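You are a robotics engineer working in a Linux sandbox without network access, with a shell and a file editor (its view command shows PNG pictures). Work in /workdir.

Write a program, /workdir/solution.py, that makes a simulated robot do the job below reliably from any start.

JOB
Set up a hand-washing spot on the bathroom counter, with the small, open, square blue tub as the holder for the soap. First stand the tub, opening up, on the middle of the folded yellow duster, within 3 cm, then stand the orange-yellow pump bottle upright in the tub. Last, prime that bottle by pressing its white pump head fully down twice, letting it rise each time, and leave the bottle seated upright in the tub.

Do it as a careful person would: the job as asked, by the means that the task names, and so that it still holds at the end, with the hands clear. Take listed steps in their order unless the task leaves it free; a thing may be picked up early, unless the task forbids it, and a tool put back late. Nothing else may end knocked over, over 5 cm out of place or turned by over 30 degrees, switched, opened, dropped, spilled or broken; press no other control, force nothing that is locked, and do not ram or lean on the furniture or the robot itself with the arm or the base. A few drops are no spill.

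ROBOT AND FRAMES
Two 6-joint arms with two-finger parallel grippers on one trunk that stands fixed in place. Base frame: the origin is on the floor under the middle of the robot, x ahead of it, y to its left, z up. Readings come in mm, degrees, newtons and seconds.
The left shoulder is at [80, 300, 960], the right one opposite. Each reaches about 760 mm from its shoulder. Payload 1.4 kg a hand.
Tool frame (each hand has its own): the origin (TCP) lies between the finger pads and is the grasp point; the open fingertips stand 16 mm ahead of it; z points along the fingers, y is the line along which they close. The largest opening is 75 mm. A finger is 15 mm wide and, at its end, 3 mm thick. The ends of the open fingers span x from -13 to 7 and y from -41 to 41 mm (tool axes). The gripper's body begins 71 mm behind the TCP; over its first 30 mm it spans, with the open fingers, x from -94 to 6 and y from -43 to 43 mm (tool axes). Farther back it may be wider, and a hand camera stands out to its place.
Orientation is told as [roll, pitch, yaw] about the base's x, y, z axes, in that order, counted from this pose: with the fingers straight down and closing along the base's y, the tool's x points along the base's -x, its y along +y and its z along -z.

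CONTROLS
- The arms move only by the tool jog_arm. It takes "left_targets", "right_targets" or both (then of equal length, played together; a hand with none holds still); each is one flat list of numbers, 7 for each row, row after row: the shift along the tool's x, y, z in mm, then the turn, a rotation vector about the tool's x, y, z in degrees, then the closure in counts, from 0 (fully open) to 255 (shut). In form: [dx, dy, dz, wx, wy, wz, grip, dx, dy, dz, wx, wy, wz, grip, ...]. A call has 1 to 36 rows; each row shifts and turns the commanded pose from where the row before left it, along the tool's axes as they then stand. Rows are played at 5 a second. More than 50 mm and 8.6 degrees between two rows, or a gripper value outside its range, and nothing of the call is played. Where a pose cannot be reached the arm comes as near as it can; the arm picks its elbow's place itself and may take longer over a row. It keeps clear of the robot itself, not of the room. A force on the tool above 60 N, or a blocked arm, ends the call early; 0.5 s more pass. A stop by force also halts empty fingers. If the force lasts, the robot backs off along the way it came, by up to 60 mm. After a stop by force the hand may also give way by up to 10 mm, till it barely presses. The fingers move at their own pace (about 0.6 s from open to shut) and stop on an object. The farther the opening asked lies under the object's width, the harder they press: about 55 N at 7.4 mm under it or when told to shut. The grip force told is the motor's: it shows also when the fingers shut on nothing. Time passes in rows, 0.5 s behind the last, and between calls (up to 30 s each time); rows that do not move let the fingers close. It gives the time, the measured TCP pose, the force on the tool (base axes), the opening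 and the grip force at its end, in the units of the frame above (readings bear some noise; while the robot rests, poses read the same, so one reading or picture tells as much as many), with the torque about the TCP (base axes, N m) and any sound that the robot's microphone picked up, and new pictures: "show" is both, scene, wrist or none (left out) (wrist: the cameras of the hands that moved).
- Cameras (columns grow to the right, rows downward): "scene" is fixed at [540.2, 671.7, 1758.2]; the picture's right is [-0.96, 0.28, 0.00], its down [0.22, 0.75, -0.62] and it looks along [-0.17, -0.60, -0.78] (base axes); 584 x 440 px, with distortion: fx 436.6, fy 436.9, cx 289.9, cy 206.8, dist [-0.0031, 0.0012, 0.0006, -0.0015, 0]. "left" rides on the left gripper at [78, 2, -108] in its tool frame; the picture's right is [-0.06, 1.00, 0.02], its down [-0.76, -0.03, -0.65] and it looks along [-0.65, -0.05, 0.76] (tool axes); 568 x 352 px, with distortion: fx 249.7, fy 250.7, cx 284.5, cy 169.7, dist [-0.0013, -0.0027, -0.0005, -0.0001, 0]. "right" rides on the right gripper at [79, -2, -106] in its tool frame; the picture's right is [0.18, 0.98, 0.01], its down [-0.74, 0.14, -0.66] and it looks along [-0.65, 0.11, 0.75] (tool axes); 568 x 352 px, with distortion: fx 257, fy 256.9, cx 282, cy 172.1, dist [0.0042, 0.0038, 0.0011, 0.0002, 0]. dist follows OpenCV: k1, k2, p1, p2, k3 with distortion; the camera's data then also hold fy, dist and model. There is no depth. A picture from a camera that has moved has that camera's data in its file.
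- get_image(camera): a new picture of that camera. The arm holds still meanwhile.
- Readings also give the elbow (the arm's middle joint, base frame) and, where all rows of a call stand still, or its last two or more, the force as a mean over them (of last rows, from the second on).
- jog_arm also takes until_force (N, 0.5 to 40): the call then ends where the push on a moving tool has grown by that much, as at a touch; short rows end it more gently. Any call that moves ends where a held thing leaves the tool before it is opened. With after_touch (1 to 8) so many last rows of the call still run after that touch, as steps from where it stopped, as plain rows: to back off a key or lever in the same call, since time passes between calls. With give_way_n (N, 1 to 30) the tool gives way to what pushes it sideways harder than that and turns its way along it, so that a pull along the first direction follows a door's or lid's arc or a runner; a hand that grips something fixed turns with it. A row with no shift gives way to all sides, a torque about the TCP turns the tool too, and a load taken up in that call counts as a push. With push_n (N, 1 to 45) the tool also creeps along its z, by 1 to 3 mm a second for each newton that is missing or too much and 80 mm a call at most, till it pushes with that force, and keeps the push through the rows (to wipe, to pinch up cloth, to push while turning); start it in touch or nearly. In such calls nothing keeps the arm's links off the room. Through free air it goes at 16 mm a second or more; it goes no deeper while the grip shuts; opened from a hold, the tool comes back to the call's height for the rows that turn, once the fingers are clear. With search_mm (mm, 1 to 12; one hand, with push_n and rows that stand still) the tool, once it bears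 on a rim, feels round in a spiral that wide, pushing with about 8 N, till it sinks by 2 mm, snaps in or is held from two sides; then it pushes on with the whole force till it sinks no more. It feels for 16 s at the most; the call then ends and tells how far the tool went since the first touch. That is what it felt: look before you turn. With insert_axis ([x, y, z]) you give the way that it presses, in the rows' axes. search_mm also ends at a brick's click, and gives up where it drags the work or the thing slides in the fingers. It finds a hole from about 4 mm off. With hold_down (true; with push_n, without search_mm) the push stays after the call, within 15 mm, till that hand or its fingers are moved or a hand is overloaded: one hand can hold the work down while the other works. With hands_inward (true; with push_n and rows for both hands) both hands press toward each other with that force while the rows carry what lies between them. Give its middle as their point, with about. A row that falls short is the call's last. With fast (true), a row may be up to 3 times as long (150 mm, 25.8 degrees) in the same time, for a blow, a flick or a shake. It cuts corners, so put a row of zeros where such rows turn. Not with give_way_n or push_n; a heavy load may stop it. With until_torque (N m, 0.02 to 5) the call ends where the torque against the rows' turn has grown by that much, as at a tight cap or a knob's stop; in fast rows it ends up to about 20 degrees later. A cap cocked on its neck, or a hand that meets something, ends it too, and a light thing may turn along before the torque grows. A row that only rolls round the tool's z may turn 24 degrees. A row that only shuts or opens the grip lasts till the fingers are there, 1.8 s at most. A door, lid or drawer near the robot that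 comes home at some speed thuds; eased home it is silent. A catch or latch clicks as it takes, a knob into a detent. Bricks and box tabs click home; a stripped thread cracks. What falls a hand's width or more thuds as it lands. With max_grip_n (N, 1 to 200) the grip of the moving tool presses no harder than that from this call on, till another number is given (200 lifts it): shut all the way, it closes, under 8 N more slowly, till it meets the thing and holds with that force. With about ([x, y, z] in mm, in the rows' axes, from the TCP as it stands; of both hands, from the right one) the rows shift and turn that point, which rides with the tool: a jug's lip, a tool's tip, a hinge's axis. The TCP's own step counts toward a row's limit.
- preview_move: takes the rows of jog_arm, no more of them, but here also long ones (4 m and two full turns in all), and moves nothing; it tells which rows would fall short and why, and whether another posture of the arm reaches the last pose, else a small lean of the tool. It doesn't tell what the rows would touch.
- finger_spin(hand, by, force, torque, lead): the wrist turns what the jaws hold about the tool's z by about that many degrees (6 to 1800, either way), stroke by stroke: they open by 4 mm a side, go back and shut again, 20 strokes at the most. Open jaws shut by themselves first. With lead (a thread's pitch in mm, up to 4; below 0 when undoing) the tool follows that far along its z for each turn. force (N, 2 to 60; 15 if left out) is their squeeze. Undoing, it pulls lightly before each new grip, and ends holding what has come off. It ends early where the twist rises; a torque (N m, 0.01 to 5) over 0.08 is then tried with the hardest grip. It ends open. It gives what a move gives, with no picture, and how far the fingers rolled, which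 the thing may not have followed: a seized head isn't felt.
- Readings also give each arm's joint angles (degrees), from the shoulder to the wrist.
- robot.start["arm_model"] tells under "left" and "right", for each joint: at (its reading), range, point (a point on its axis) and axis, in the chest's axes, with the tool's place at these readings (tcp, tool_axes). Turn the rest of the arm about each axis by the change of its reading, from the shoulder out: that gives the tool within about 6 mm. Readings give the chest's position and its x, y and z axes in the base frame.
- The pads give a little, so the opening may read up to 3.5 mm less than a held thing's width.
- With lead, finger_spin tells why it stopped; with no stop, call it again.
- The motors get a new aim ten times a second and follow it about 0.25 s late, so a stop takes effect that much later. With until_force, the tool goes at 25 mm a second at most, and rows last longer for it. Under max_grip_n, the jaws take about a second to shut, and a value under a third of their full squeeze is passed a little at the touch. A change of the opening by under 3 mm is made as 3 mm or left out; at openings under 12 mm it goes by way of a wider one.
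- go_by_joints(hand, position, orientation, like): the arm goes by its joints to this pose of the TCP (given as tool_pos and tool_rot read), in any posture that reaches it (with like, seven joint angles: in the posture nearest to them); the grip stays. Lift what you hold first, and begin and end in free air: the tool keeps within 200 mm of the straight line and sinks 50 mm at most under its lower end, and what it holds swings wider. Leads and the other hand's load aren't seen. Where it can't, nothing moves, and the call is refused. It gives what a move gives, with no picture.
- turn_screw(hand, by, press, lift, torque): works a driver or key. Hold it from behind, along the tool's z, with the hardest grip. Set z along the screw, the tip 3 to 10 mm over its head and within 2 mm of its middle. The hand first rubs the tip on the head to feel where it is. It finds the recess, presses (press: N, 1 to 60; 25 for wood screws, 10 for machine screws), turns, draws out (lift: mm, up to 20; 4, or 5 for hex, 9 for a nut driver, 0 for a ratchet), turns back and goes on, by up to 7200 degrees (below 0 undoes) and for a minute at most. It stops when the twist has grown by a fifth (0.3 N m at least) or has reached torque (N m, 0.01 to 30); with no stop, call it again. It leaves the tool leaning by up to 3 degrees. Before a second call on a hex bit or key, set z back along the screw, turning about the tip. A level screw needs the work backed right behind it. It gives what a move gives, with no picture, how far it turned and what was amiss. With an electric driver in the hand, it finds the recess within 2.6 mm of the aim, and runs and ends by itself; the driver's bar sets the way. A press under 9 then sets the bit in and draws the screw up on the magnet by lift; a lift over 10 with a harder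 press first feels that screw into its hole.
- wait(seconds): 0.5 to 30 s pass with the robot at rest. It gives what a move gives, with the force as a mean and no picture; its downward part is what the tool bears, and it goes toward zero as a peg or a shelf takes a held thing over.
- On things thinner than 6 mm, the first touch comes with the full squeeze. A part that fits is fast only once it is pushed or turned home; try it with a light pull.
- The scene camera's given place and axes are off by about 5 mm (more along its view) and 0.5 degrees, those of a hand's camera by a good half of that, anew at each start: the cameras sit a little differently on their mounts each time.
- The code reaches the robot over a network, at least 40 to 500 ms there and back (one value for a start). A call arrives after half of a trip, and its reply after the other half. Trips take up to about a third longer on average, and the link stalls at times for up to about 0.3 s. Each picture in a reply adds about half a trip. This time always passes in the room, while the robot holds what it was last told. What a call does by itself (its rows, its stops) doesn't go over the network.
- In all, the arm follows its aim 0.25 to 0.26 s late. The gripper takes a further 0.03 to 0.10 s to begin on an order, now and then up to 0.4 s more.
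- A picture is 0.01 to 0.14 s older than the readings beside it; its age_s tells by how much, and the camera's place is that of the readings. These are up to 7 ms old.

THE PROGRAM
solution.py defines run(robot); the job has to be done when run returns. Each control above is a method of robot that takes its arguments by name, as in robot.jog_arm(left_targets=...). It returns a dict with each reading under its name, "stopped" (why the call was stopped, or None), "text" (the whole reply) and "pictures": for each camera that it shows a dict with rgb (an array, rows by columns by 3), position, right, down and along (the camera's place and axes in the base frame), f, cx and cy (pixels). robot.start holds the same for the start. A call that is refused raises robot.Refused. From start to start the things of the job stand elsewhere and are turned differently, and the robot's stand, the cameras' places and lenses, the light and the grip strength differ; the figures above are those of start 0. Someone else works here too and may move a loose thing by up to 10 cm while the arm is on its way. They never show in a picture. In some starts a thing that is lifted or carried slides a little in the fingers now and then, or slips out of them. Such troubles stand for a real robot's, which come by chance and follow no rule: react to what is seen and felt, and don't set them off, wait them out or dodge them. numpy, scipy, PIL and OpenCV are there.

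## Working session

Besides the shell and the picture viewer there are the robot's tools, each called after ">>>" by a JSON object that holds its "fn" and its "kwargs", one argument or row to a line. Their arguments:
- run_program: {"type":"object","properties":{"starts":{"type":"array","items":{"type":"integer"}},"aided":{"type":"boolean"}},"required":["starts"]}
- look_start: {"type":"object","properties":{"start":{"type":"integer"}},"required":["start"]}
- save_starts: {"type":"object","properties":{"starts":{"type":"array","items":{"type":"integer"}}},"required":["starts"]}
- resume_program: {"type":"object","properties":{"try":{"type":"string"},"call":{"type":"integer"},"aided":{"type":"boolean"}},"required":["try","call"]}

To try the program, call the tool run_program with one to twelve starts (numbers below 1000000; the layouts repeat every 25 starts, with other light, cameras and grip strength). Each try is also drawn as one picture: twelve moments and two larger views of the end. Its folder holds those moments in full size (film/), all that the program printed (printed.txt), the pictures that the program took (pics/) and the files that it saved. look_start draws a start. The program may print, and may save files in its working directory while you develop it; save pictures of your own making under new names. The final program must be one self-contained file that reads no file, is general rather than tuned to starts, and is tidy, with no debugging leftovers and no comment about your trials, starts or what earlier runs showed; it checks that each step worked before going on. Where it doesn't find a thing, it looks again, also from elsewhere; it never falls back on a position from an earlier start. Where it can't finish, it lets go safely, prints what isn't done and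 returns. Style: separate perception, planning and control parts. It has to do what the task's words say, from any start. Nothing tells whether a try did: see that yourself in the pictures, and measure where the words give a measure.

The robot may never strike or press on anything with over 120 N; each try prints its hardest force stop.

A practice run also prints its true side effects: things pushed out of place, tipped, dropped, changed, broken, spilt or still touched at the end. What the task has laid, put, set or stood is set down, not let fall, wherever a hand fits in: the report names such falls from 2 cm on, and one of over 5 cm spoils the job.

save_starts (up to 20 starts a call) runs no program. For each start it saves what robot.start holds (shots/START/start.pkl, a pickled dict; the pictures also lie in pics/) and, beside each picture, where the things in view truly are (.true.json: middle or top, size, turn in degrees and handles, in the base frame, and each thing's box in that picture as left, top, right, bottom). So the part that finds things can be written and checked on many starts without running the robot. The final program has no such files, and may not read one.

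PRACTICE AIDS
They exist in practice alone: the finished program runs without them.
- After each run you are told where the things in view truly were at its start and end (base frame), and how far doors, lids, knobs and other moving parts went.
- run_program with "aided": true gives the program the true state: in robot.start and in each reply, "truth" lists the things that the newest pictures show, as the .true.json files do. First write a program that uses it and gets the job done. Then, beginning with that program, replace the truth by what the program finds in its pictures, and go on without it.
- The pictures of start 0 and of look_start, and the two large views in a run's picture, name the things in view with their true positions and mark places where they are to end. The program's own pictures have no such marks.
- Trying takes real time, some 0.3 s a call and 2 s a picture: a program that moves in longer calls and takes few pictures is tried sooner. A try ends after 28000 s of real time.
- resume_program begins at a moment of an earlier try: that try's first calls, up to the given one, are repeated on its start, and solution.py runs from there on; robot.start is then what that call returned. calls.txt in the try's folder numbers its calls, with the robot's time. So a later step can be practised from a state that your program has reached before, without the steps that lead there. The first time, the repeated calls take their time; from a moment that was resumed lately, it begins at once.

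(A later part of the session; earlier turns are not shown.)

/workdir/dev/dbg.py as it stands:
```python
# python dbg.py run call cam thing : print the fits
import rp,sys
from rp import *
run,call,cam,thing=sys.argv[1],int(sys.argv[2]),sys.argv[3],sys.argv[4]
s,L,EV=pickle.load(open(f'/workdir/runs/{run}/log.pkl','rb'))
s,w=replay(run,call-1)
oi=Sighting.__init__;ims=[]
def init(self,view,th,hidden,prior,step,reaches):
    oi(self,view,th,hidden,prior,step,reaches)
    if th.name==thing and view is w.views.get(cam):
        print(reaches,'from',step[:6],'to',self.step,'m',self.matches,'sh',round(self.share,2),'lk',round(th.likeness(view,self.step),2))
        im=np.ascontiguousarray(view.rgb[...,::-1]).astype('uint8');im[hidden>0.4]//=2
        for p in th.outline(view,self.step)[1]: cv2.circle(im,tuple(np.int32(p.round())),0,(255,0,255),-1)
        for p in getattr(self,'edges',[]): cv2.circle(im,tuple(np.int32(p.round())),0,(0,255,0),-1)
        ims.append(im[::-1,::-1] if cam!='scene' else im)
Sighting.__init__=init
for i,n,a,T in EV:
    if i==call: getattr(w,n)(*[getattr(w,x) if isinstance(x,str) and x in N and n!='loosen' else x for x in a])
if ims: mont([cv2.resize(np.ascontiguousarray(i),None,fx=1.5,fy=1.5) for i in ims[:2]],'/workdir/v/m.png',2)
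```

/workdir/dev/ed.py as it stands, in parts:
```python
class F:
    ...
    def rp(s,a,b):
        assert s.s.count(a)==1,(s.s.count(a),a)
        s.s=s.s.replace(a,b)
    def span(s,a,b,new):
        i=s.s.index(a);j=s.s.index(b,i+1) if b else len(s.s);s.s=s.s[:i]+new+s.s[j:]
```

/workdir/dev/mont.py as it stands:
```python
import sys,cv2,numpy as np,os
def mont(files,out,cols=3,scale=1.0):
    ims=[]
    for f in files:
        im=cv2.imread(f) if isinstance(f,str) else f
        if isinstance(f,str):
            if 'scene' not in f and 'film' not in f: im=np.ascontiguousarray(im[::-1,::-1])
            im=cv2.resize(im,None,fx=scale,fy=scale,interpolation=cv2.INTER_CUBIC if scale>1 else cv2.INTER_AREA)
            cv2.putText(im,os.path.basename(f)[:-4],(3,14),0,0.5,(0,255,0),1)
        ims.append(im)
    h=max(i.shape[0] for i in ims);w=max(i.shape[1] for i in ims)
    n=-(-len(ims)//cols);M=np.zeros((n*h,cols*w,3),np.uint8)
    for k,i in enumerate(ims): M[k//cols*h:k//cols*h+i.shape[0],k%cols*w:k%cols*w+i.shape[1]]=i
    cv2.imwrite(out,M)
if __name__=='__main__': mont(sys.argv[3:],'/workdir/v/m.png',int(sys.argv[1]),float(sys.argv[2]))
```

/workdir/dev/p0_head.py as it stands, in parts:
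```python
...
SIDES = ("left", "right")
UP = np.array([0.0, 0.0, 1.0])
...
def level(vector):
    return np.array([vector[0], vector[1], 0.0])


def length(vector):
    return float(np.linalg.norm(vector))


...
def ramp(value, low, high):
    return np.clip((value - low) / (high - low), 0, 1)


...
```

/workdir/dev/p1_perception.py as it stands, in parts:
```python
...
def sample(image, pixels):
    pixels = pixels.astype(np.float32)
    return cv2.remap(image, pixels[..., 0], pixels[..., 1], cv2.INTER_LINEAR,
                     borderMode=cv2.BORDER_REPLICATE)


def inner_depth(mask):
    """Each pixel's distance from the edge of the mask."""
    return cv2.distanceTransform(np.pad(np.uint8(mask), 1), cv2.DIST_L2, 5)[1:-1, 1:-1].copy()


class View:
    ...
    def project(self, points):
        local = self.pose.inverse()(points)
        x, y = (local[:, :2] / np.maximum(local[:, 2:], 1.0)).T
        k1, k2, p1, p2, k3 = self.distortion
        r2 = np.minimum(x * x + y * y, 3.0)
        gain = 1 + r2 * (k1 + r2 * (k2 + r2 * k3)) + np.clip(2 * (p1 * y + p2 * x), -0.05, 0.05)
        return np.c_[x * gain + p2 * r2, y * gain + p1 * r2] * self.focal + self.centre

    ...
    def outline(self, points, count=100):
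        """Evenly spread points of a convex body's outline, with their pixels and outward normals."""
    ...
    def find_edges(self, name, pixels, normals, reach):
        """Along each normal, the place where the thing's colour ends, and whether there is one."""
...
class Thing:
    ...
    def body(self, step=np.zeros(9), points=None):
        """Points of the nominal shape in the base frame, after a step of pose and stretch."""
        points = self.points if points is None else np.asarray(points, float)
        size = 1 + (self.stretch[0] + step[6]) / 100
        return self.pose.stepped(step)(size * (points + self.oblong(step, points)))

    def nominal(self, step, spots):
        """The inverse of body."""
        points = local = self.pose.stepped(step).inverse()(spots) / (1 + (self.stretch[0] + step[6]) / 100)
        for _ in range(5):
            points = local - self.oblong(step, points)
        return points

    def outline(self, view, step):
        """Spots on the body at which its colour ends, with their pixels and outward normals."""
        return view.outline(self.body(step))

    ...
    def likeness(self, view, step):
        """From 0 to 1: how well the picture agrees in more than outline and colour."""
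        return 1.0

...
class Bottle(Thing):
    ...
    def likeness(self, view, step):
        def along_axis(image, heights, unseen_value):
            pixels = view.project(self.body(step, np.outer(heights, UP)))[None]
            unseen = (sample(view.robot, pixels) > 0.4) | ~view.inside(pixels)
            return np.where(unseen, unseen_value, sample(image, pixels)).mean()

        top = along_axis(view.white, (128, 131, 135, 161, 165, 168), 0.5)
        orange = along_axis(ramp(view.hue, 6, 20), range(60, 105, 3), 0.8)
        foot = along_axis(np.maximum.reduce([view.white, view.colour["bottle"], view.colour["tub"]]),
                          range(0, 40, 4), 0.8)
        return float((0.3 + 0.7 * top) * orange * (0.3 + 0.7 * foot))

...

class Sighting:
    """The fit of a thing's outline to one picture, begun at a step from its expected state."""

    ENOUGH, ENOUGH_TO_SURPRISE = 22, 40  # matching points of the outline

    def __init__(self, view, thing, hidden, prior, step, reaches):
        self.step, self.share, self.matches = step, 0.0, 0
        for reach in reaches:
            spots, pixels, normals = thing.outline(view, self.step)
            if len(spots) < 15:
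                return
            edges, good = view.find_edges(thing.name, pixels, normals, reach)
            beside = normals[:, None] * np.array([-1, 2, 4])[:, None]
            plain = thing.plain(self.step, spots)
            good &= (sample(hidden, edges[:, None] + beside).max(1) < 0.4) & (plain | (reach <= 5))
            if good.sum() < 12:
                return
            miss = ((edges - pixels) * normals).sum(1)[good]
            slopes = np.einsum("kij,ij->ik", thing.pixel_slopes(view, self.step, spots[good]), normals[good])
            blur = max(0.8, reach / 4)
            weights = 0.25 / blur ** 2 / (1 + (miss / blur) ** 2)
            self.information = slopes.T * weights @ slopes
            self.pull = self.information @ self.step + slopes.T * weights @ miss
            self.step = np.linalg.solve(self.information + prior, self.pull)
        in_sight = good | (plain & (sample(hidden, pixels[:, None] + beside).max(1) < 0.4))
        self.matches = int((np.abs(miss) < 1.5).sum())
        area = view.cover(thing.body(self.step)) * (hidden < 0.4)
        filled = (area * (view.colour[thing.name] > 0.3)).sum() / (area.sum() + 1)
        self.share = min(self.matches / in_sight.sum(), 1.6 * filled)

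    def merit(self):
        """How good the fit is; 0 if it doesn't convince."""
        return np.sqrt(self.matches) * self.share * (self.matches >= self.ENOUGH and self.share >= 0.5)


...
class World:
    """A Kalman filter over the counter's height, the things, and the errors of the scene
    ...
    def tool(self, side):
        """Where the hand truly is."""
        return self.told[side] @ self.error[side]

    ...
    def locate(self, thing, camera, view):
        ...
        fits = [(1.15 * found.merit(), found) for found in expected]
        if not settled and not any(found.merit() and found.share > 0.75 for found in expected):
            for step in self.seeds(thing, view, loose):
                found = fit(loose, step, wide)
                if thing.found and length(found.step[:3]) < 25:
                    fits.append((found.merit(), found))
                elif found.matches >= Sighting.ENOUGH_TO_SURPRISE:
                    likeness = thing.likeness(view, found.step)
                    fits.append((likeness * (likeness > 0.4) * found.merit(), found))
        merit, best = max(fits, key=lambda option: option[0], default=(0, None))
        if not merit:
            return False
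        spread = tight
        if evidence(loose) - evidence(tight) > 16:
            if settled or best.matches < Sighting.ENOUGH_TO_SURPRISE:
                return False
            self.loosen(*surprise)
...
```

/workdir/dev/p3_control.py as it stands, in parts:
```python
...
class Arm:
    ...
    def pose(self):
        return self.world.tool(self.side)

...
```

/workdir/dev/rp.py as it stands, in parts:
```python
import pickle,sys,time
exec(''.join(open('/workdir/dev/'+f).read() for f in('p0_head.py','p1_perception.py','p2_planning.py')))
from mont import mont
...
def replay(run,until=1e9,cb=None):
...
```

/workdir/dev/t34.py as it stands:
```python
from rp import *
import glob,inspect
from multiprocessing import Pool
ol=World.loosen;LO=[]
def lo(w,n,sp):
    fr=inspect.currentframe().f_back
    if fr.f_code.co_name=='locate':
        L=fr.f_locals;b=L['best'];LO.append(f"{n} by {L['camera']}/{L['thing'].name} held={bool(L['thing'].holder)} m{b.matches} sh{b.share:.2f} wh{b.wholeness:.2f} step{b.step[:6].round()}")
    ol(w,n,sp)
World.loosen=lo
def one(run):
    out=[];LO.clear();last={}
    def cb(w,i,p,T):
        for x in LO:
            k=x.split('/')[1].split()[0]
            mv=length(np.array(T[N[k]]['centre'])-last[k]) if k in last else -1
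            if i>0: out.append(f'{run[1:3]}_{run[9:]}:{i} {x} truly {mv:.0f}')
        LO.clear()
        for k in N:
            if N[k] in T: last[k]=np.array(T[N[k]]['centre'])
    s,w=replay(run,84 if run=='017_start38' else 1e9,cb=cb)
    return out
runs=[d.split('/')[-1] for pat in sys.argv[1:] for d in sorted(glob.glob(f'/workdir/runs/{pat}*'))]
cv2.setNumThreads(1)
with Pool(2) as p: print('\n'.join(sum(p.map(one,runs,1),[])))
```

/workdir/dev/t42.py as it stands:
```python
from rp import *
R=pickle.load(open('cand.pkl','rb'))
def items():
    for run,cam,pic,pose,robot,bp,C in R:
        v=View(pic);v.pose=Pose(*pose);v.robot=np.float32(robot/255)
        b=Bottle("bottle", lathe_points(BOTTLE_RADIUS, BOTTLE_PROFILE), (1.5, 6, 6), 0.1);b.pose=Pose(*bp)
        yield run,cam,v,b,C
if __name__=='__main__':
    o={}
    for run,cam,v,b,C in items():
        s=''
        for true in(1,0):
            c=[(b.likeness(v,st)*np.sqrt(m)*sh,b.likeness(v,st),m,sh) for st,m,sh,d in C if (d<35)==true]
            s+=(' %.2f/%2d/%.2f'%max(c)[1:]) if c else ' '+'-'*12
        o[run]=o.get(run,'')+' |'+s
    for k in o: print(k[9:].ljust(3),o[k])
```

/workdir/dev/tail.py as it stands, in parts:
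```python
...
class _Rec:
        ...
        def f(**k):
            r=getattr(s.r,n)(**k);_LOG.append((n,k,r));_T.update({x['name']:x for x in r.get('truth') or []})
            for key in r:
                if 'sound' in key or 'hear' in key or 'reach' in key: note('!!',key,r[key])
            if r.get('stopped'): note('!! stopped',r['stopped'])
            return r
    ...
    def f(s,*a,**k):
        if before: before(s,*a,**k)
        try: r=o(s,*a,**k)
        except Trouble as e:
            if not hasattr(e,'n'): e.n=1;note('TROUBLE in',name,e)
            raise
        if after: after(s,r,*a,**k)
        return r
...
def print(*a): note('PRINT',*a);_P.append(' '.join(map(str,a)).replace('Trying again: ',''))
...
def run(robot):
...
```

```bash
cd /workdir/dev && OMP_NUM_THREADS=1 python t25.py 018 020 023 > base25.txt; cat base25.txt; cp p1_perception.py p1_v3.py; python - <<'E'
from ed import F
with F('p1_perception.py') as f:
    f.span('''        top = along_axis(view.white''','''

class Sighting''','''        neck = 1 - along_axis(np.maximum(view.colour["bottle"], view.colour["duster"]), range(122, 129, 2), 0.3)
        pump = along_axis(view.white, (128, 131, 135, 161, 165, 168), 0.5)
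        orange = along_axis(ramp(view.hue, 6, 20), range(60, 105, 3), 0.8)
        return (neck + pump) / 2 * orange * self.shoulder_match(view, step, 3)

    def recognised(self, view):
        return self.shoulder_match(view, np.zeros(9), 6) > 0.5

    def shoulder_match(self, view, step, reach):
        """How much of the domed shoulder the picture bears out. A cup has the same sides and
        nearly the same colour, but lacks it."""
        spots, pixels, normals = self.outline(view, step)
        if not len(spots):
            return 0.0
        edges, good = view.find_edges(self.name, pixels, normals, reach)
        shoulder = (self.nominal(step, spots)[:, 2] > 102) & in_the_open(view.robot, pixels, normals)
        matches = shoulder & good & (np.linalg.norm(edges - pixels, axis=1) < reach / 2)
        return (matches.sum() + 1.5) / (shoulder.sum() + 2)
''')
    f.rp('''def inner_depth(mask):''','''def in_the_open(hidden, pixels, normals):
    """Which points of an outline have no hidden pixels on either side."""
    return sample(hidden, pixels[:, None] + normals[:, None] * np.array([[-1], [2], [4]])).max(1) < 0.4


def inner_depth(mask):''')
    f.rp('''            beside = normals[:, None] * np.array([-1, 2, 4])[:, None]
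''','')
    f.rp('''(sample(hidden, edges[:, None] + beside).max(1) < 0.4) & (plain''','''in_the_open(hidden, edges, normals) & (plain''')
    f.rp('''(plain & (sample(hidden, pixels[:, None] + beside).max(1) < 0.4))''','''(plain & in_the_open(hidden, pixels, normals))''')
    f.rp('likeness > 0.4','likeness > 0.35')
E
cat ed.py; sed -n '/^class Bottle/,/^class Worktop/p' p1_perception.py | sed -n 20,60p; python dbg.py 023_start80 95 left bottle; python t42.py | awk '{print}' | head -12
```

```text
t-d        mean 2.05 8@18_60:225 7@20_59:167 6@20_75:215 6@23_85:169 5@18_38:129 5@18_60:145
heldt      mean 2.29 6@18_60:69 5@23_84:65 4@20_59:66 4@18_60:64 3@20_59:61 3@23_87:69
heldtlean  mean 0.59 2@18_38:29 2@20_59:61 2@18_38:24 1@23_81:27 1@23_89:114 1@23_87:63
b-t        mean 2.07 8@18_60:225 6@20_75:122 6@20_75:126 6@18_60:145 6@23_85:169 5@23_85:95
blean      mean 0.56 2@23_88:63 2@20_77:123 2@23_100:95 1@23_80:119 1@20_75:126 1@20_59:100
abs        mean 6.52 28@18_53:8 19@20_75:64 19@20_75:68 19@20_75:59 19@20_75:72 18@20_75:34
unseen     mean 0.04 1@20_59:92 1@20_59:88 1@18_62:120 1@18_62:112 1@18_61:93 1@18_60:96
hand       mean 9.60 29@18_55:17 29@18_55:22 28@20_75:68 27@20_75:64 27@18_55:13 27@20_75:72
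nseen      mean 2.15 3@23_89:90 3@23_89:79 3@23_89:75 3@23_89:63 3@23_89:58 3@23_89:55
{'b': 1, 't': 11}
class F:
    def __init__(s,f): s.f='/workdir/dev/'+f;s.s=open(s.f).read()
    def __enter__(s): return s
    def __exit__(s,t,*a):
        if t is None: open(s.f,'w').write(s.s)
    def rp(s,a,b):
        assert s.s.count(a)==1,(s.s.count(a),a)
        s.s=s.s.replace(a,b)
    def span(s,a,b,new):
        i=s.s.index(a);j=s.s.index(b,i+1) if b else len(s.s);s.s=s.s[:i]+new+s.s[j:]
        height = self.nominal(step, spots)[:, 2]
        return (height > 36) & (height < 114)

    def likeness(self, view, step):
        def along_axis(image, heights, unseen_value):
            pixels = view.project(self.body(step, np.outer(heights, UP)))[None]
            unseen = (sample(view.robot, pixels) > 0.4) | ~view.inside(pixels)
            return np.where(unseen, unseen_value, sample(image, pixels)).mean()

        neck = 1 - along_axis(np.maximum(view.colour["bottle"], view.colour["duster"]), range(122, 129, 2), 0.3)
        pump = along_axis(view.white, (128, 131, 135, 161, 165, 168), 0.5)
        orange = along_axis(ramp(view.hue, 6, 20), range(60, 105, 3), 0.8)
        return (neck + pump) / 2 * orange * self.shoulder_match(view, step, 3)

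    def recognised(self, view):
        return self.shoulder_match(view, np.zeros(9), 6) > 0.5

    def shoulder_match(self, view, step, reach):
        """How much of the domed shoulder the picture bears out. A cup has the same sides and
        nearly the same colour, but lacks it."""
        spots, pixels, normals = self.outline(view, step)
        if not len(spots):
            return 0.0
        edges, good = view.find_edges(self.name, pixels, normals, reach)
        shoulder = (self.nominal(step, spots)[:, 2] > 102) & in_the_open(view.robot, pixels, normals)
        matches = shoulder & good & (np.linalg.norm(edges - pixels, axis=1) < reach / 2)
        return (matches.sum() + 1.5) / (shoulder.sum() + 2)


class Sighting:
    """The fit of a thing's outline to one picture, begun at a step from its expected state."""

    ENOUGH, ENOUGH_TO_SURPRISE = 22, 40  # matching points of the outline

    def __init__(self, view, thing, hidden, prior, step, reaches):
        self.step, self.share, self.matches = step, 0.0, 0
        for reach in reaches:
            spots, pixels, normals = thing.outline(view, self.step)
            if len(spots) < 15:
                return
            edges, good = view.find_edges(thing.name, pixels, normals, reach)
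(30, 20, 12, 8, 5, 3, 3) from [0. 0. 0. 0. 0. 0.] to [ -2.4 -11.3   7.5  -1.4   0.2  -0.5  -0.1   0.1  -0.2] m 28 sh 0.56 lk 0.09
(5, 3, 3) from [0. 0. 0. 0. 0. 0.] to [-3.9 -4.6  3.1  0.3 -0.4 -0.3  0.2 -0.   0. ] m 3 sh 0.06 lk 0.06
(30, 20, 12, 8, 5, 3, 3) from [-3.5 -7.  17.9 -0.7 -0.8 -0.5] to [ -0.3 -14.2  21.4  -3.5  -0.6  -0.4   0.    0.1  -0.5] m 67 sh 0.85 lk 0.55
0    | 0.63/82/0.92 ------------ | ------------ ------------ | 0.48/64/0.93 ------------
1    | 0.79/76/0.82 0.00/52/0.59 | 0.82/72/0.96 ------------ | 0.33/54/0.98 0.05/53/0.66
14   | 0.65/62/0.91 0.00/27/0.52 | ------------ ------------ | 0.50/75/0.99 ------------
4    | 0.90/72/0.79 0.00/45/0.78 | 0.73/73/0.99 ------------ | 0.39/28/0.74 ------------
7    | 0.84/81/0.89 ------------ | 0.78/64/0.97 ------------ | ------------ ------------
9    | 0.72/75/0.80 0.00/49/0.58 | ------------ ------------ | ------------ ------------
2    | 0.88/83/0.88 0.01/36/0.56 | ------------ ------------ | ------------ 0.03/24/0.55
3    | 0.71/69/0.87 0.10/51/0.85 | ------------ ------------ | 0.49/54/0.96 ------------
5    | 0.91/60/0.97 0.26/49/0.74 | 0.51/43/0.90 ------------ | 0.70/69/0.93 0.06/36/0.59
6    | 0.52/47/0.72 0.00/43/0.74 | ------------ ------------ | ------------ ------------
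8    | 0.75/62/0.91 ------------ | ------------ ------------ | 0.47/55/0.83 ------------
10   | 0.90/57/0.92 0.11/56/0.62 | 0.56/45/0.88 ------------ | ------------ 0.05/35/0.62
```

```bash
cd /workdir/dev && sed -i 's/ wh{b.wholeness:.2f}//' t34.py && cat > t46.py <<'E'
from rp import *
import glob
from multiprocessing import Pool
def one(run):
    out=[]
    def cb(w,i,p,T):
        b=w.bottle
        for cam in SIDES:
            if cam in p and cam in b.seen_by and not b.holder and len(p)==2:
                d=length(level(w.tool(cam).pos-b.pose.pos))
                if 52<d<72 and w.tool(cam).pos[2]-b.pose.pos[2]<115 and w.opening[cam]>70 and abs(w.tool(cam).rot[2,2])<0.5: out.append(f'{b.shoulder_match(w.views[cam],np.zeros(9),6):.2f}')
    replay(run,84 if run=='017_start38' else 1e9,cb=cb)
    return f'{run[1:3]}_{run[9:]}:'+','.join(out)
runs=[d.split('/')[-1] for pat in sys.argv[1:] for d in sorted(glob.glob(f'/workdir/runs/{pat}*'))]
cv2.setNumThreads(1)
with Pool(2) as p: print(' '.join(p.map(one,runs,1)))
E
export OMP_NUM_THREADS=1; python t46.py 018 020 021 022 023; python t25.py 018 020 023; python t34.py 017 018 020 023
```

```text
18_38:0.88 18_53:0.80 18_54:0.97 18_55:0.98 18_56:0.93 18_57:0.88 18_58:0.98 18_59: 18_60:0.97,0.97 18_61:0.98 18_62:0.93 18_63:0.88 20_59:0.98 20_64:0.98 20_75:0.98 20_76:0.97 20_77:0.98,0.98,0.98 20_78: 21_59:0.07 22_38:0.12,0.28,0.23 23_100:0.93 23_79:0.88 23_80:0.98,0.93 23_81:0.93 23_82:0.98 23_83:0.98 23_84:0.98 23_85:0.98 23_86:0.93 23_87:0.88 23_88:0.87 23_89:0.98
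t-d        mean 2.05 8@18_60:225 7@20_59:167 6@20_75:215 6@23_85:169 5@18_38:129 5@18_60:145
heldt      mean 2.27 6@18_60:69 5@23_84:65 4@18_60:64 4@20_59:66 3@23_87:69 3@18_58:25
heldtlean  mean 0.59 2@18_38:29 2@20_59:61 2@18_38:24 1@23_81:27 1@23_89:114 1@23_87:63
b-t        mean 2.05 8@18_60:225 6@20_75:122 6@20_75:126 6@18_60:145 6@23_85:169 5@23_85:95
blean      mean 0.54 2@23_88:63 2@20_77:123 2@23_100:95 1@20_75:126 1@20_59:100 1@18_57:62
abs        mean 6.59 48@20_77:131 31@20_77:134 28@18_53:8 19@20_75:64 19@20_75:68 19@20_75:59
unseen     mean 0.03 1@20_59:92 1@20_59:88 1@18_62:120 1@18_61:93 1@18_60:96 1@18_60:93
hand       mean 9.65 33@20_77:134 29@18_55:17 29@18_55:22 28@20_75:68 27@20_75:64 27@18_55:13
nseen      mean 2.15 3@23_89:90 3@23_89:79 3@23_89:75 3@23_89:63 3@23_89:58 3@23_89:55
{'b': 1, 't': 11}
17_33:50 right by right/tub held=False m65 sh0.66 step[ 9.  2.  2.  1. -1. -1.] truly 0
17_37:8 tub by scene/tub held=False m60 sh0.92 step[ -7. -63.  -0.   0.   0.   2.] truly 68
17_37:12 tub by scene/tub held=False m53 sh0.87 step[-1. -9. -0.  0.  0. -0.] truly 0
17_38:79 bottle by right/bottle held=True m42 sh0.64 step[  4. -12.  -3.   6.   3.   0.] truly 41
17_50:83 left by left/duster held=False m63 sh0.81 step[ -6.  33. -22.   6.   2.  -1.] truly 0
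17_50:125 left by left/duster held=False m66 sh0.84 step[ -9.  27. -23.   5.   3.  -1.] truly 0
17_50:129 left by left/duster held=False m53 sh0.91 step[ 14. -22.  14.  -3.  -4.   1.] truly 0
17_50:179 right by right/tub held=False m45 sh0.66 step[-2. -2. -6. -0.  0.  0.] truly 0
17_51:12 tub by scene/tub held=False m65 sh0.89 step[-48. -63.   0.  -0.   0.  -0.] truly 79
18_53:8 tub by scene/tub held=False m78 sh0.96 step[-16. -56.  -0.  -0.  -0.   1.] truly 84
18_53:12 tub by scene/tub held=False m94 sh0.94 step[ -9. -24.   0.  -0.  -0.  -2.] truly 0
18_57:8 tub by scene/tub held=False m47 sh0.94 step[-31. -53.  -0.   0.  -0.   1.] truly 62
18_59:8 tub by scene/tub held=False m44 sh0.94 step[25. 69.  0. -0. -0.  1.] truly 84
18_62:15 tub by scene/tub held=False m69 sh0.69 step[60.  7. -1.  0.  0. -2.] truly 62
20_75:13 tub by scene/tub held=False m56 sh0.93 step[-31. -79.  -0.  -0.   0.  -0.] truly 80
20_76:8 tub by scene/tub held=False m98 sh0.98 step[-3. 90.  0. -0.  0.  1.] truly 92
20_78:8 tub by scene/tub held=False m93 sh0.93 step[49. 27. -0.  0.  0.  1.] truly 66
20_78:12 tub by scene/tub held=False m90 sh0.90 step[ 8.  6.  0. -0.  0.  0.] truly 0
23_84:65 tub by left/tub held=True m95 sh0.83 step[-1. -1. -8. -0. -2. -0.] truly 408
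23_89:51 tub by scene/tub held=False m78 sh0.99 step[ 60. -45.   0.  -0.   0.   2.] truly 74
```

```bash
cd /workdir/dev && grep -n "^\[1[0-4][0-9]\]" /workdir/runs/020_start77/notes.txt | cut -c1-190 | head -40; python dbg.py 020_start77 131 scene bottle;  python dbg.py 020_start77 131 left bottle; python rp.py 020_start77:126ls,131ls,134ls; head -40 /workdir/runs/021_start59/notes.txt | cut -c1-190
```

```text
90:[100]   grip l [ 567.3  -53.2 1014.9] lag [0.  0.  0.1] f [1.4 0.8 0.3] w 22.7 22.7 t 105.5
91:[101]   grip l [ 567.3  -53.3 1015.1] lag [ 0.  -0.1  0.3] f [-1.1  1.2 -0.8] w 75.1 75.1 t 107.0
92:[102]   move l [ 473.8   12.1 1032.3] lag [ 2.  -0.9 -1.1] f [ 3.3 -2.3  1.4] w 75.1  t 109.8
93:[102] park
94:[102]   route [[359.0, 206.0, 1064.0], [245.0, 400.0, 1035.0]]
95:[103]   move l [ 243.5  399.1 1033.3] lag [-1.4 -1.  -1.5] f [-0.7 -2.6 -1.7] w 75.1  t 114.0
96:[103] park
97:[106]   see z880 | d lrs [449 255 890] l0.1 e[-2  3  4] L | t lrs [451 255 928] l0.5 e[-3  4  5] L0 | b ls  [561 -48 948] l0.0 e[-5  8  3] L0
98:[106] park
99:[106] park
100:[106] transfer bottle left -35 69 0 None -7
101:[106] pick
102:[106]   route [[244.0, 391.0, 1071.0], [466.0, 17.0, 992.0]]
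103:[107]   move l [463.6  19.4 992.7] lag [-2.8  2.   0.3] f [-2.5  3.1  0.9] w 75.1  t 119.2
104:[109]   see z880 | d s   [448 255 890] l0.1 e[-3  3  4] L | t s   [451 255 928] l0.6 e[-3  4  5] L0 | b ls  [560 -48 948] l0.0 e[-6  8  3] L0
105:[110]   move l [507.4 -10.6 979.4] lag [-1.6  1.9  3.7] f [-5.2  3.7 -0.2] w 75.1  t 121.6
106:[111]   settle l [508.5 -11.8 974.9] lag [-1.9  2.7  2.8] f [-3.7  2.6 -1.1] w 75.1  t 122.4
107:[113]   see z881 | d s   [448 255 890] l0.1 e[-3  3  4] L | t s   [451 255 929] l0.6 e[-3  4  6] L0 | b ls  [560 -48 949] l0.0 e[-6  8  4] L0
108:[114]   move l [558.3 -46.6 973.3] lag [-1.6  1.3  5.2] f [-4.8  3.7 -0.2] w 75.1  t 125.0
109:[115]   settle l [559.6 -48.2 968.2] lag [-1.8  0.9  5.1] f [-6.3  4.4 -0.2] w 75.1  t 125.9
110:[117]   see z881 | d s   [448 255 891] l0.1 e[-3  3  5] L | t s   [451 255 929] l0.6 e[-3  4  6] L0 | b ls  [560 -48 949] l0.0 e[-6  8  4] L0
111:[119]   settle l [560.1 -47.6 967.4] lag [-3.  -0.5  3.8] f [-4.1  1.8  0.1] w 75.1  t 128.2
112:[120]   grip l [560.3 -47.2 967.4] lag [-2.7 -0.1  3.8] f [-5.2  2.3  0.9] w 57.5 57.5 t 129.5
113:[121]   move l [561.1 -48.4 996.7] lag [ -6.    3.7 -40.9] f [-0.7  1.2 -5.3] w 57.5  t 131.7
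114:[123]   see z881 | d s   [448 255 891] l0.1 e[-3  3  5] L | t s   [451 255 929] l0.7 e[-3  4  6] L0 | b ls  [559 -49 978] l0.4 e[-7  9  6] L0
115:[123] put
116:[123]   route [[446.0, 257.0, 1096.0], [446.0, 257.0, 1066.0]]
117:[124] !! stopped stopped in row 7 (left hand): the held thing left the tool; the commanded pose is now the measured one
118:[124] TROUBLE in move stopped in row 7 (left hand): the held thing left the tool
119:[124] PRINT Trying again: stopped in row 7 (left hand): the held thing left the tool
120:[124] recover
121:[125]   grip l [ 526.9   50.6 1065.1] lag [0. 0. 0.] f [0.2 0.  0.3] w 0.0 0.0 t 136.1
122:[126]   grip l [ 527.    50.7 1065.1] lag [0.1 0.1 0. ] f [-1.9  0.3 -0.6] w 75.1 75.1 t 137.6
123:[127]   move l [ 425.   100.3 1081.3] lag [ 3.4 -0.8  2.2] f [ 3.5 -2.1  2. ] w 75.1  t 140.4
124:[127] park
125:[127]   route [[335.0, 250.0, 1088.0], [245.0, 400.0, 1035.0]]
126:[128]   move l [ 243.7  398.2 1033.4] lag [-1.3 -1.9 -1.3] f [-0.9 -2.3 -3.8] w 75.1  t 143.9
127:[128] park
128:[131]   see z882 | d lrs [447 255 891] l0.1 e[-4  3  5] L | t lrs [450 255 929] l0.6 e[-4  4  6] L0 | b ls  [541 -35 950] l0.0 e[-6  7  5] L0
129:[131] park
(12, 12, 8, 5, 3, 3) from [0. 0. 0. 0. 0. 0.] to [ -4.1 -43.7   0.   -0.    0.1   0.2  -0.9  -4.5  -0.8] m 31 sh 0.61 lk 0.03
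(5, 3, 3) from [0. 0. 0. 0. 0. 0.] to [-2.9  3.3  0.   0.  -0.   0.  -0.  -0.1  0. ] m 0 sh 0.0 lk 0.0
(12, 12, 8, 5, 3, 3) from [  9.4 -88.3   0.    0.    0.    0. ] to [  7.6 -81.4   0.1   0.1  -0.1   0.1  -0.2  -2.9  -1.1] m 65 sh 0.86 lk 0.53
(12, 12, 8, 5, 3, 3) from [  65.  -131.7    0.1    0.     0.     0. ] to [  80.1 -177.2    0.1   -0.     0.1    0.    -0.3   -8.8   -2.9] m 30 sh 0.6 lk 0.28
(12, 12, 8, 5, 3, 3) from [  6.  -32.2   0.    0.    0.    0. ] to [  7.6 -81.    0.1   0.1  -0.1   0.   -0.1  -3.1  -0.8] m 65 sh 0.87 lk 0.53
(30, 20, 12, 8, 5, 3, 3) from [0. 0. 0. 0. 0. 0.] to [ -1.1 -20.3   5.   -0.7  -0.2  -0.4  -0.6   0.6   0. ] m 15 sh 0.24 lk 0.43
(5, 3, 3) from [0. 0. 0. 0. 0. 0.] to [ 2.1 -6.5  4.4 -0.7 -0.5  0.1  0.1 -0.2  0.2] m 4 sh 0.1 lk 0.11
020_start77 131 z882 | d lrs l0 e[-4  3  5] | t lrs l1 e[-4  4  6] | b s   l0 e[-18  45   5]
020_start77 134 z882 | d s   l0 e[-4  4  6] | t s   l1 e[-5  5  7] | b ls  l0 e[-13  28   5]
[0]   see z873 | d s   [456 344 882] l0.0 | t s   [497 175 900] l0.0 | b s   [525  79 941] l0.0
[1] !! left hand out of reach, approached as far as the arm can row 5 (row 5: joint 4 at its end (1 is at the shoulder); short by 26.0 mm and 0.0 degrees)
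[1]   move l [ 243.9  396.4 1095.2] lag [0. 0. 0.] f [ 0.  -1.6 -2.3] w 75.0  t 100.7
[2] !! right hand out of reach, approached as far as the arm can row 5 (row 5: joint 4 at its end (1 is at the shoulder); short by 26.0 mm and 0.0 degrees)
[2]   move r [ 249.8 -400.  1100.9] lag [0. 0. 0.] f [-0.8  3.7 -5.5] w 75.0  t 102.4
[2] recover
[2] park
[3]   move l [ 246.   396.9 1036.9] lag [1.4 0.5 2. ] f [0.8 2.5 3.3] w 75.0  t 104.1
[3] park
[4]   move r [ 246.6 -398.2 1038.2] lag [1.6 1.5 3.3] f [-1.7 -2.3  1.6] w 75.0  t 105.8
[7]   see z892 | d lrs [462 316 901] l0.0 e[-10  -8   4] L | t rs  [503 149 920] l0.1 e[-8 -2  0] L7 | b s   [529  55 960] l0.0 e[ -7 -10   5] L0
[7] park
[7] park
[7] transfer tub left -15 25 1 None 2
[7] pick
[8]   move l [ 446.9  211.7 1008.7] lag [-0.4 -0.6  5.3] f [-8.1  2.4 -4.3] w 75.0  t 110.3
[10]   see z892 | d ls  [459 316 901] l0.1 e[-13  -8   4] L | t ls  [501 147 920] l0.1 e[-10  -4   0] L7 | b s   [525  55 960] l0.0 e[-11 -10   5] L0
[11]   grip l [ 449.   211.  1015.2] lag [-0.  -0.5  5.2] f [-4.2  0.5 -1.2] w 33.6 33.6 t 112.4
[12]   move l [497.4 194.3 984.2] lag [-2.8 -0.2  7.4] f [-4.9  1.6 -2.8] w 33.6  t 114.5
[13]   settle l [502.7 193.9 978.1] lag [-0.5 -0.6  8.7] f [1.9 0.3 0.7] w 33.6  t 115.4
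[15]   see z892 | d ls  [457 315 901] l0.1 e[-15  -9   4] L | t ls  [500 146 920] l0.2 e[-11  -5   0] L7 | b s   [524  54 960] l0.0 e[-12 -11   5] L0
[16]   move l [513.5 188.3 941.6] lag [ 2.8 -1.5 13. ] f [ 1.9 -0.5  2.9] w 33.6  t 118.0
[17]   settle l [511.4 189.6 928.2] lag [ 3.2 -1.1 12.3] f [2.7 0.  1.8] w 33.6  t 119.1
[19]   see z892 | d ls  [457 316 901] l0.1 e[-15  -8   4] L | t ls  [500 147 919] l0.2 e[-11  -4  -1] L7 | b s   [524  55 960] l0.0 e[-12 -10   5] L0
[21]   settle l [511.6 189.4 928. ] lag [ 0.6 -2.3  7.3] f [-8.8  1.1 -2. ] w 33.6  t 121.7
[22]   grip l [511.8 189.8 928.2] lag [ 0.9 -1.9  7.5] f [-3.2  0.3 -0.4] w 2.2 2.2 t 123.0
[23]   move l [512.6 189.3 963.1] lag [-0.3 -0.2 -2.3] f [ 6.5 -0.9  0.3] w 2.2  t 125.1
[25]   loosen bottle
[25]   see z891 | d ls  [456 315 901] l0.1 e[-16  -9   4] L | t ls  [498 141 953] l1.2 e[-11  -5   3] L2 | b s   [521  45 959] l0.0 e[-12 -11   4] L0
[25] put
[25]   route [[485.0, 275.0, 998.0], [457.0, 364.0, 974.0]]
[26]   move l [459.6 361.  973.2] lag [ 1.3 -3.1 -2.3] f [5.8 1.2 0.8] w 2.2  t 128.9
[29]   see z892 | d lrs [453 317 901] l0.1 e[-19  -7   4] L | t rs  [452 315 965] l1.2 e[-15 -10   4] L1 | b rs  [518  48 960] l0.0 e[-15  -8   5] L0
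[36]   lower_onto l [459.2 363.7 942.3] lag [ 5.1 -2.   9.4] f [5.1 0.9 3.8] w 2.2 -4.2 t 136.8
[38]   grip l [459.4 362.3 942.7] lag [ 0.2 -1.5  2.4] f [-2.4 -0.1 -0.1] w 34.2 34.2 t 139.2
[39]   move l [ 392.   360.  1017.8] lag [ 5.2 -1.1  2.7] f [ 3.8 -0.7 -0.2] w 34.2  t 142.0
[41]   see z892 | d ls  [453 318 901] l0.1 e[-19  -6   4] L | t ls  [456 317 936] l0.8 e[-14 -10   4] L2 | b s   [518  48 960] l0.0 e[-15  -8   5] L0
[41] recover
[41] park
[42]   move l [ 247.7  397.1 1037.4] lag [3.2 0.7 2.7] f [1.3 0.3 0.3] w 74.6  t 145.0
```

View /workdir/v/m.png

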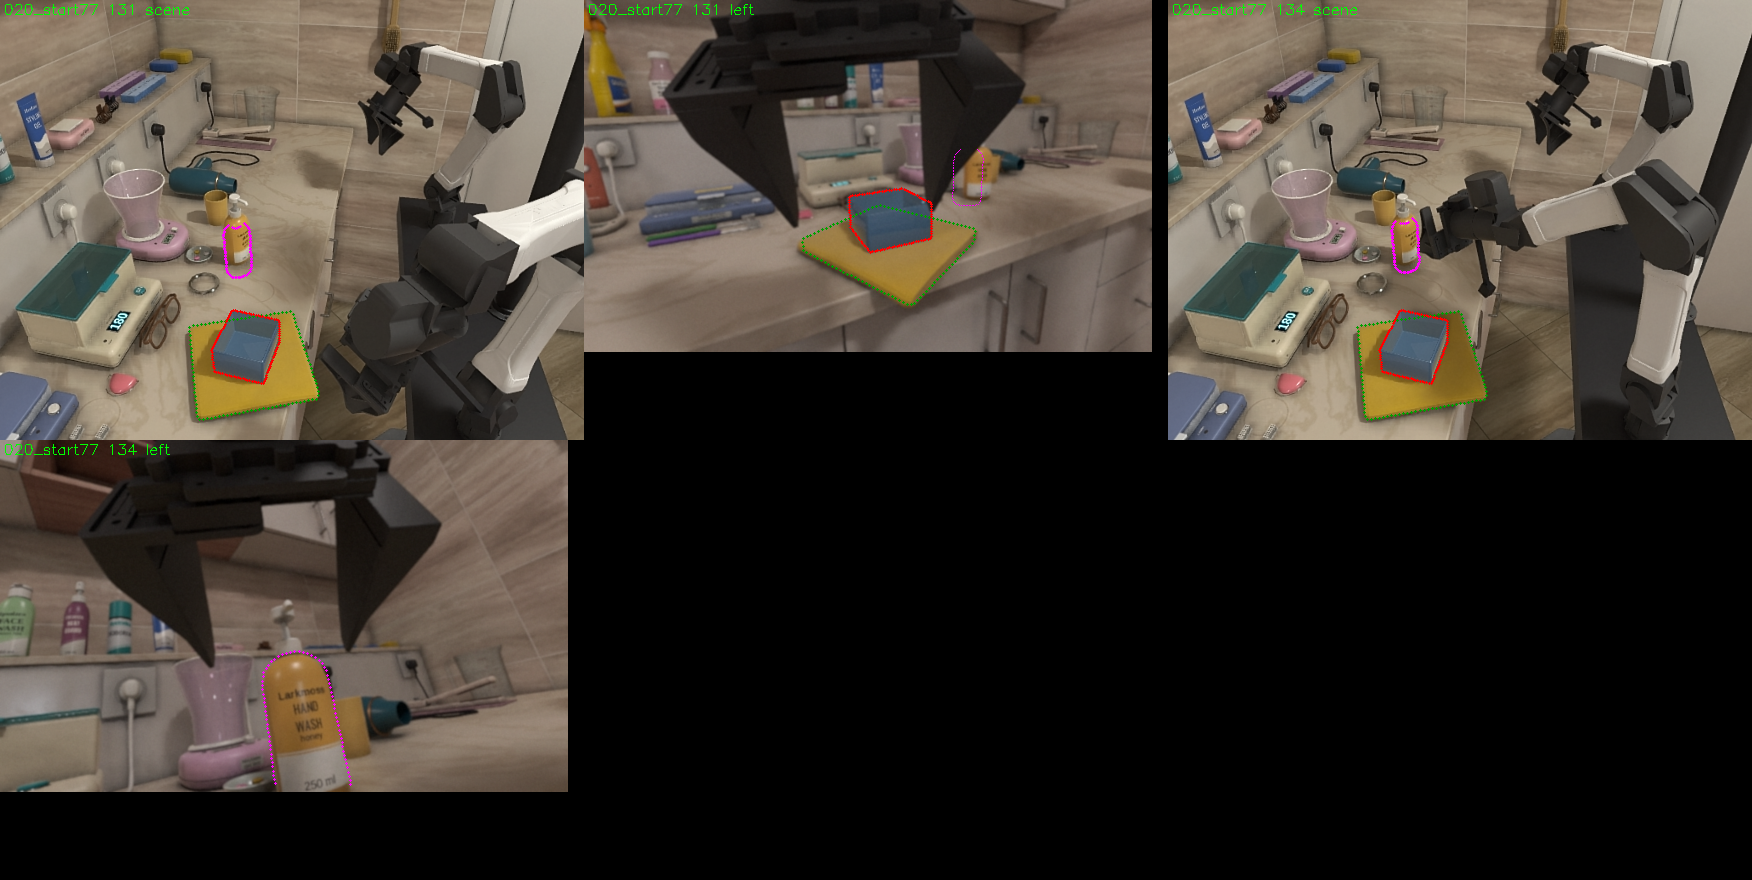

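```bash
cd /workdir/dev && python - <<'E'
from ed import F
with F('p1_perception.py') as f:
    f.rp('''                    likeness = thing.likeness(view, found.step)
                    fits.append((likeness * (likeness > 0.35) * found.merit(), found))''','''                    fits.append((ramp(thing.likeness(view, found.step), 0.35, 0.5) * found.merit(), found))''')
E
cat > t47.py <<'E'
# shoulder match of every accepted bottle fit
from rp import *
import glob,inspect
from multiprocessing import Pool
oc=World.correct;LO=[]
def co(w,ch):
    L=inspect.currentframe().f_back.f_locals;b=L['best'];t=L['thing'];v=L['view']
    if t is w.bottle:
        sm=t.shoulder_match(v,b.step,3);im=None
        if sm<0.45:
            p=v.project(t.body(b.step,np.outer((0,150),UP)));mid=p.mean(0);h=max(length(p[1]-p[0])*0.75,20);k=200/(2*h)
            sg=1 if L['camera']=='scene' else -1
            M=np.array([[sg*k,0,70-sg*k*mid[0]],[0,sg*k,100-sg*k*mid[1]]])
            im=cv2.warpAffine(np.ascontiguousarray(v.rgb[...,::-1]).astype('uint8'),M,(140,200),flags=cv2.INTER_CUBIC)
            for q in t.outline(v,b.step)[1]: cv2.circle(im,tuple(np.int32(M@[*q,1])),0,(255,0,0),-1)
        LO.append([L['camera'],sm,b.matches,b.share,im])
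    oc(w,ch)
World.correct=co
def one(run):
    out=[];LO.clear()
    def cb(w,i,p,T):
        for x in LO: out.append([f'{run[1:3]}_{run[9:]}:{i}{x[0][0]}','press' if 'scene' not in p else 'scene' if x[0]=='scene' else 'held' if w.bottle.holder==x[0] else 'hand']+x[1:])
        LO.clear()
    replay(run,84 if run=='017_start38' else 1e9,cb=cb)
    return out
runs=[d.split('/')[-1] for pat in sys.argv[1:] for d in sorted(glob.glob(f'/workdir/runs/{pat}*'))]
cv2.setNumThreads(1)
with Pool(2) as p: R=sum(p.map(one,runs,1),[])
np.set_printoptions(precision=2);ims=[]
for k in('scene','hand','held','press'):
    a=sorted([r for r in R if r[1]==k],key=lambda r:r[2]);print(k,len(a),np.percentile([r[2] for r in a],(0,1,2,5,10,25,50)))
    for r in a[:12]:
        im=r[5] if r[5] is not None else np.zeros((200,140,3),'uint8')
        cv2.putText(im,f'{r[0]} {r[2]:.2f}',(2,12),0,0.4,(0,255,0),1);ims.append(im)
mont(ims,'/workdir/v/m.png',12)
E
OMP_NUM_THREADS=1 python t47.py 018 020 021 023
```

```text
scene 726 [0.3  0.55 0.64 0.68 0.78 0.87 0.92]
hand 698 [0.07 0.21 0.3  0.5  0.68 0.75 0.9 ]
held 69 [0.23 0.26 0.29 0.34 0.38 0.55 0.74]
press 716 [0.54 0.64 0.69 0.77 0.81 0.88 0.92]
```

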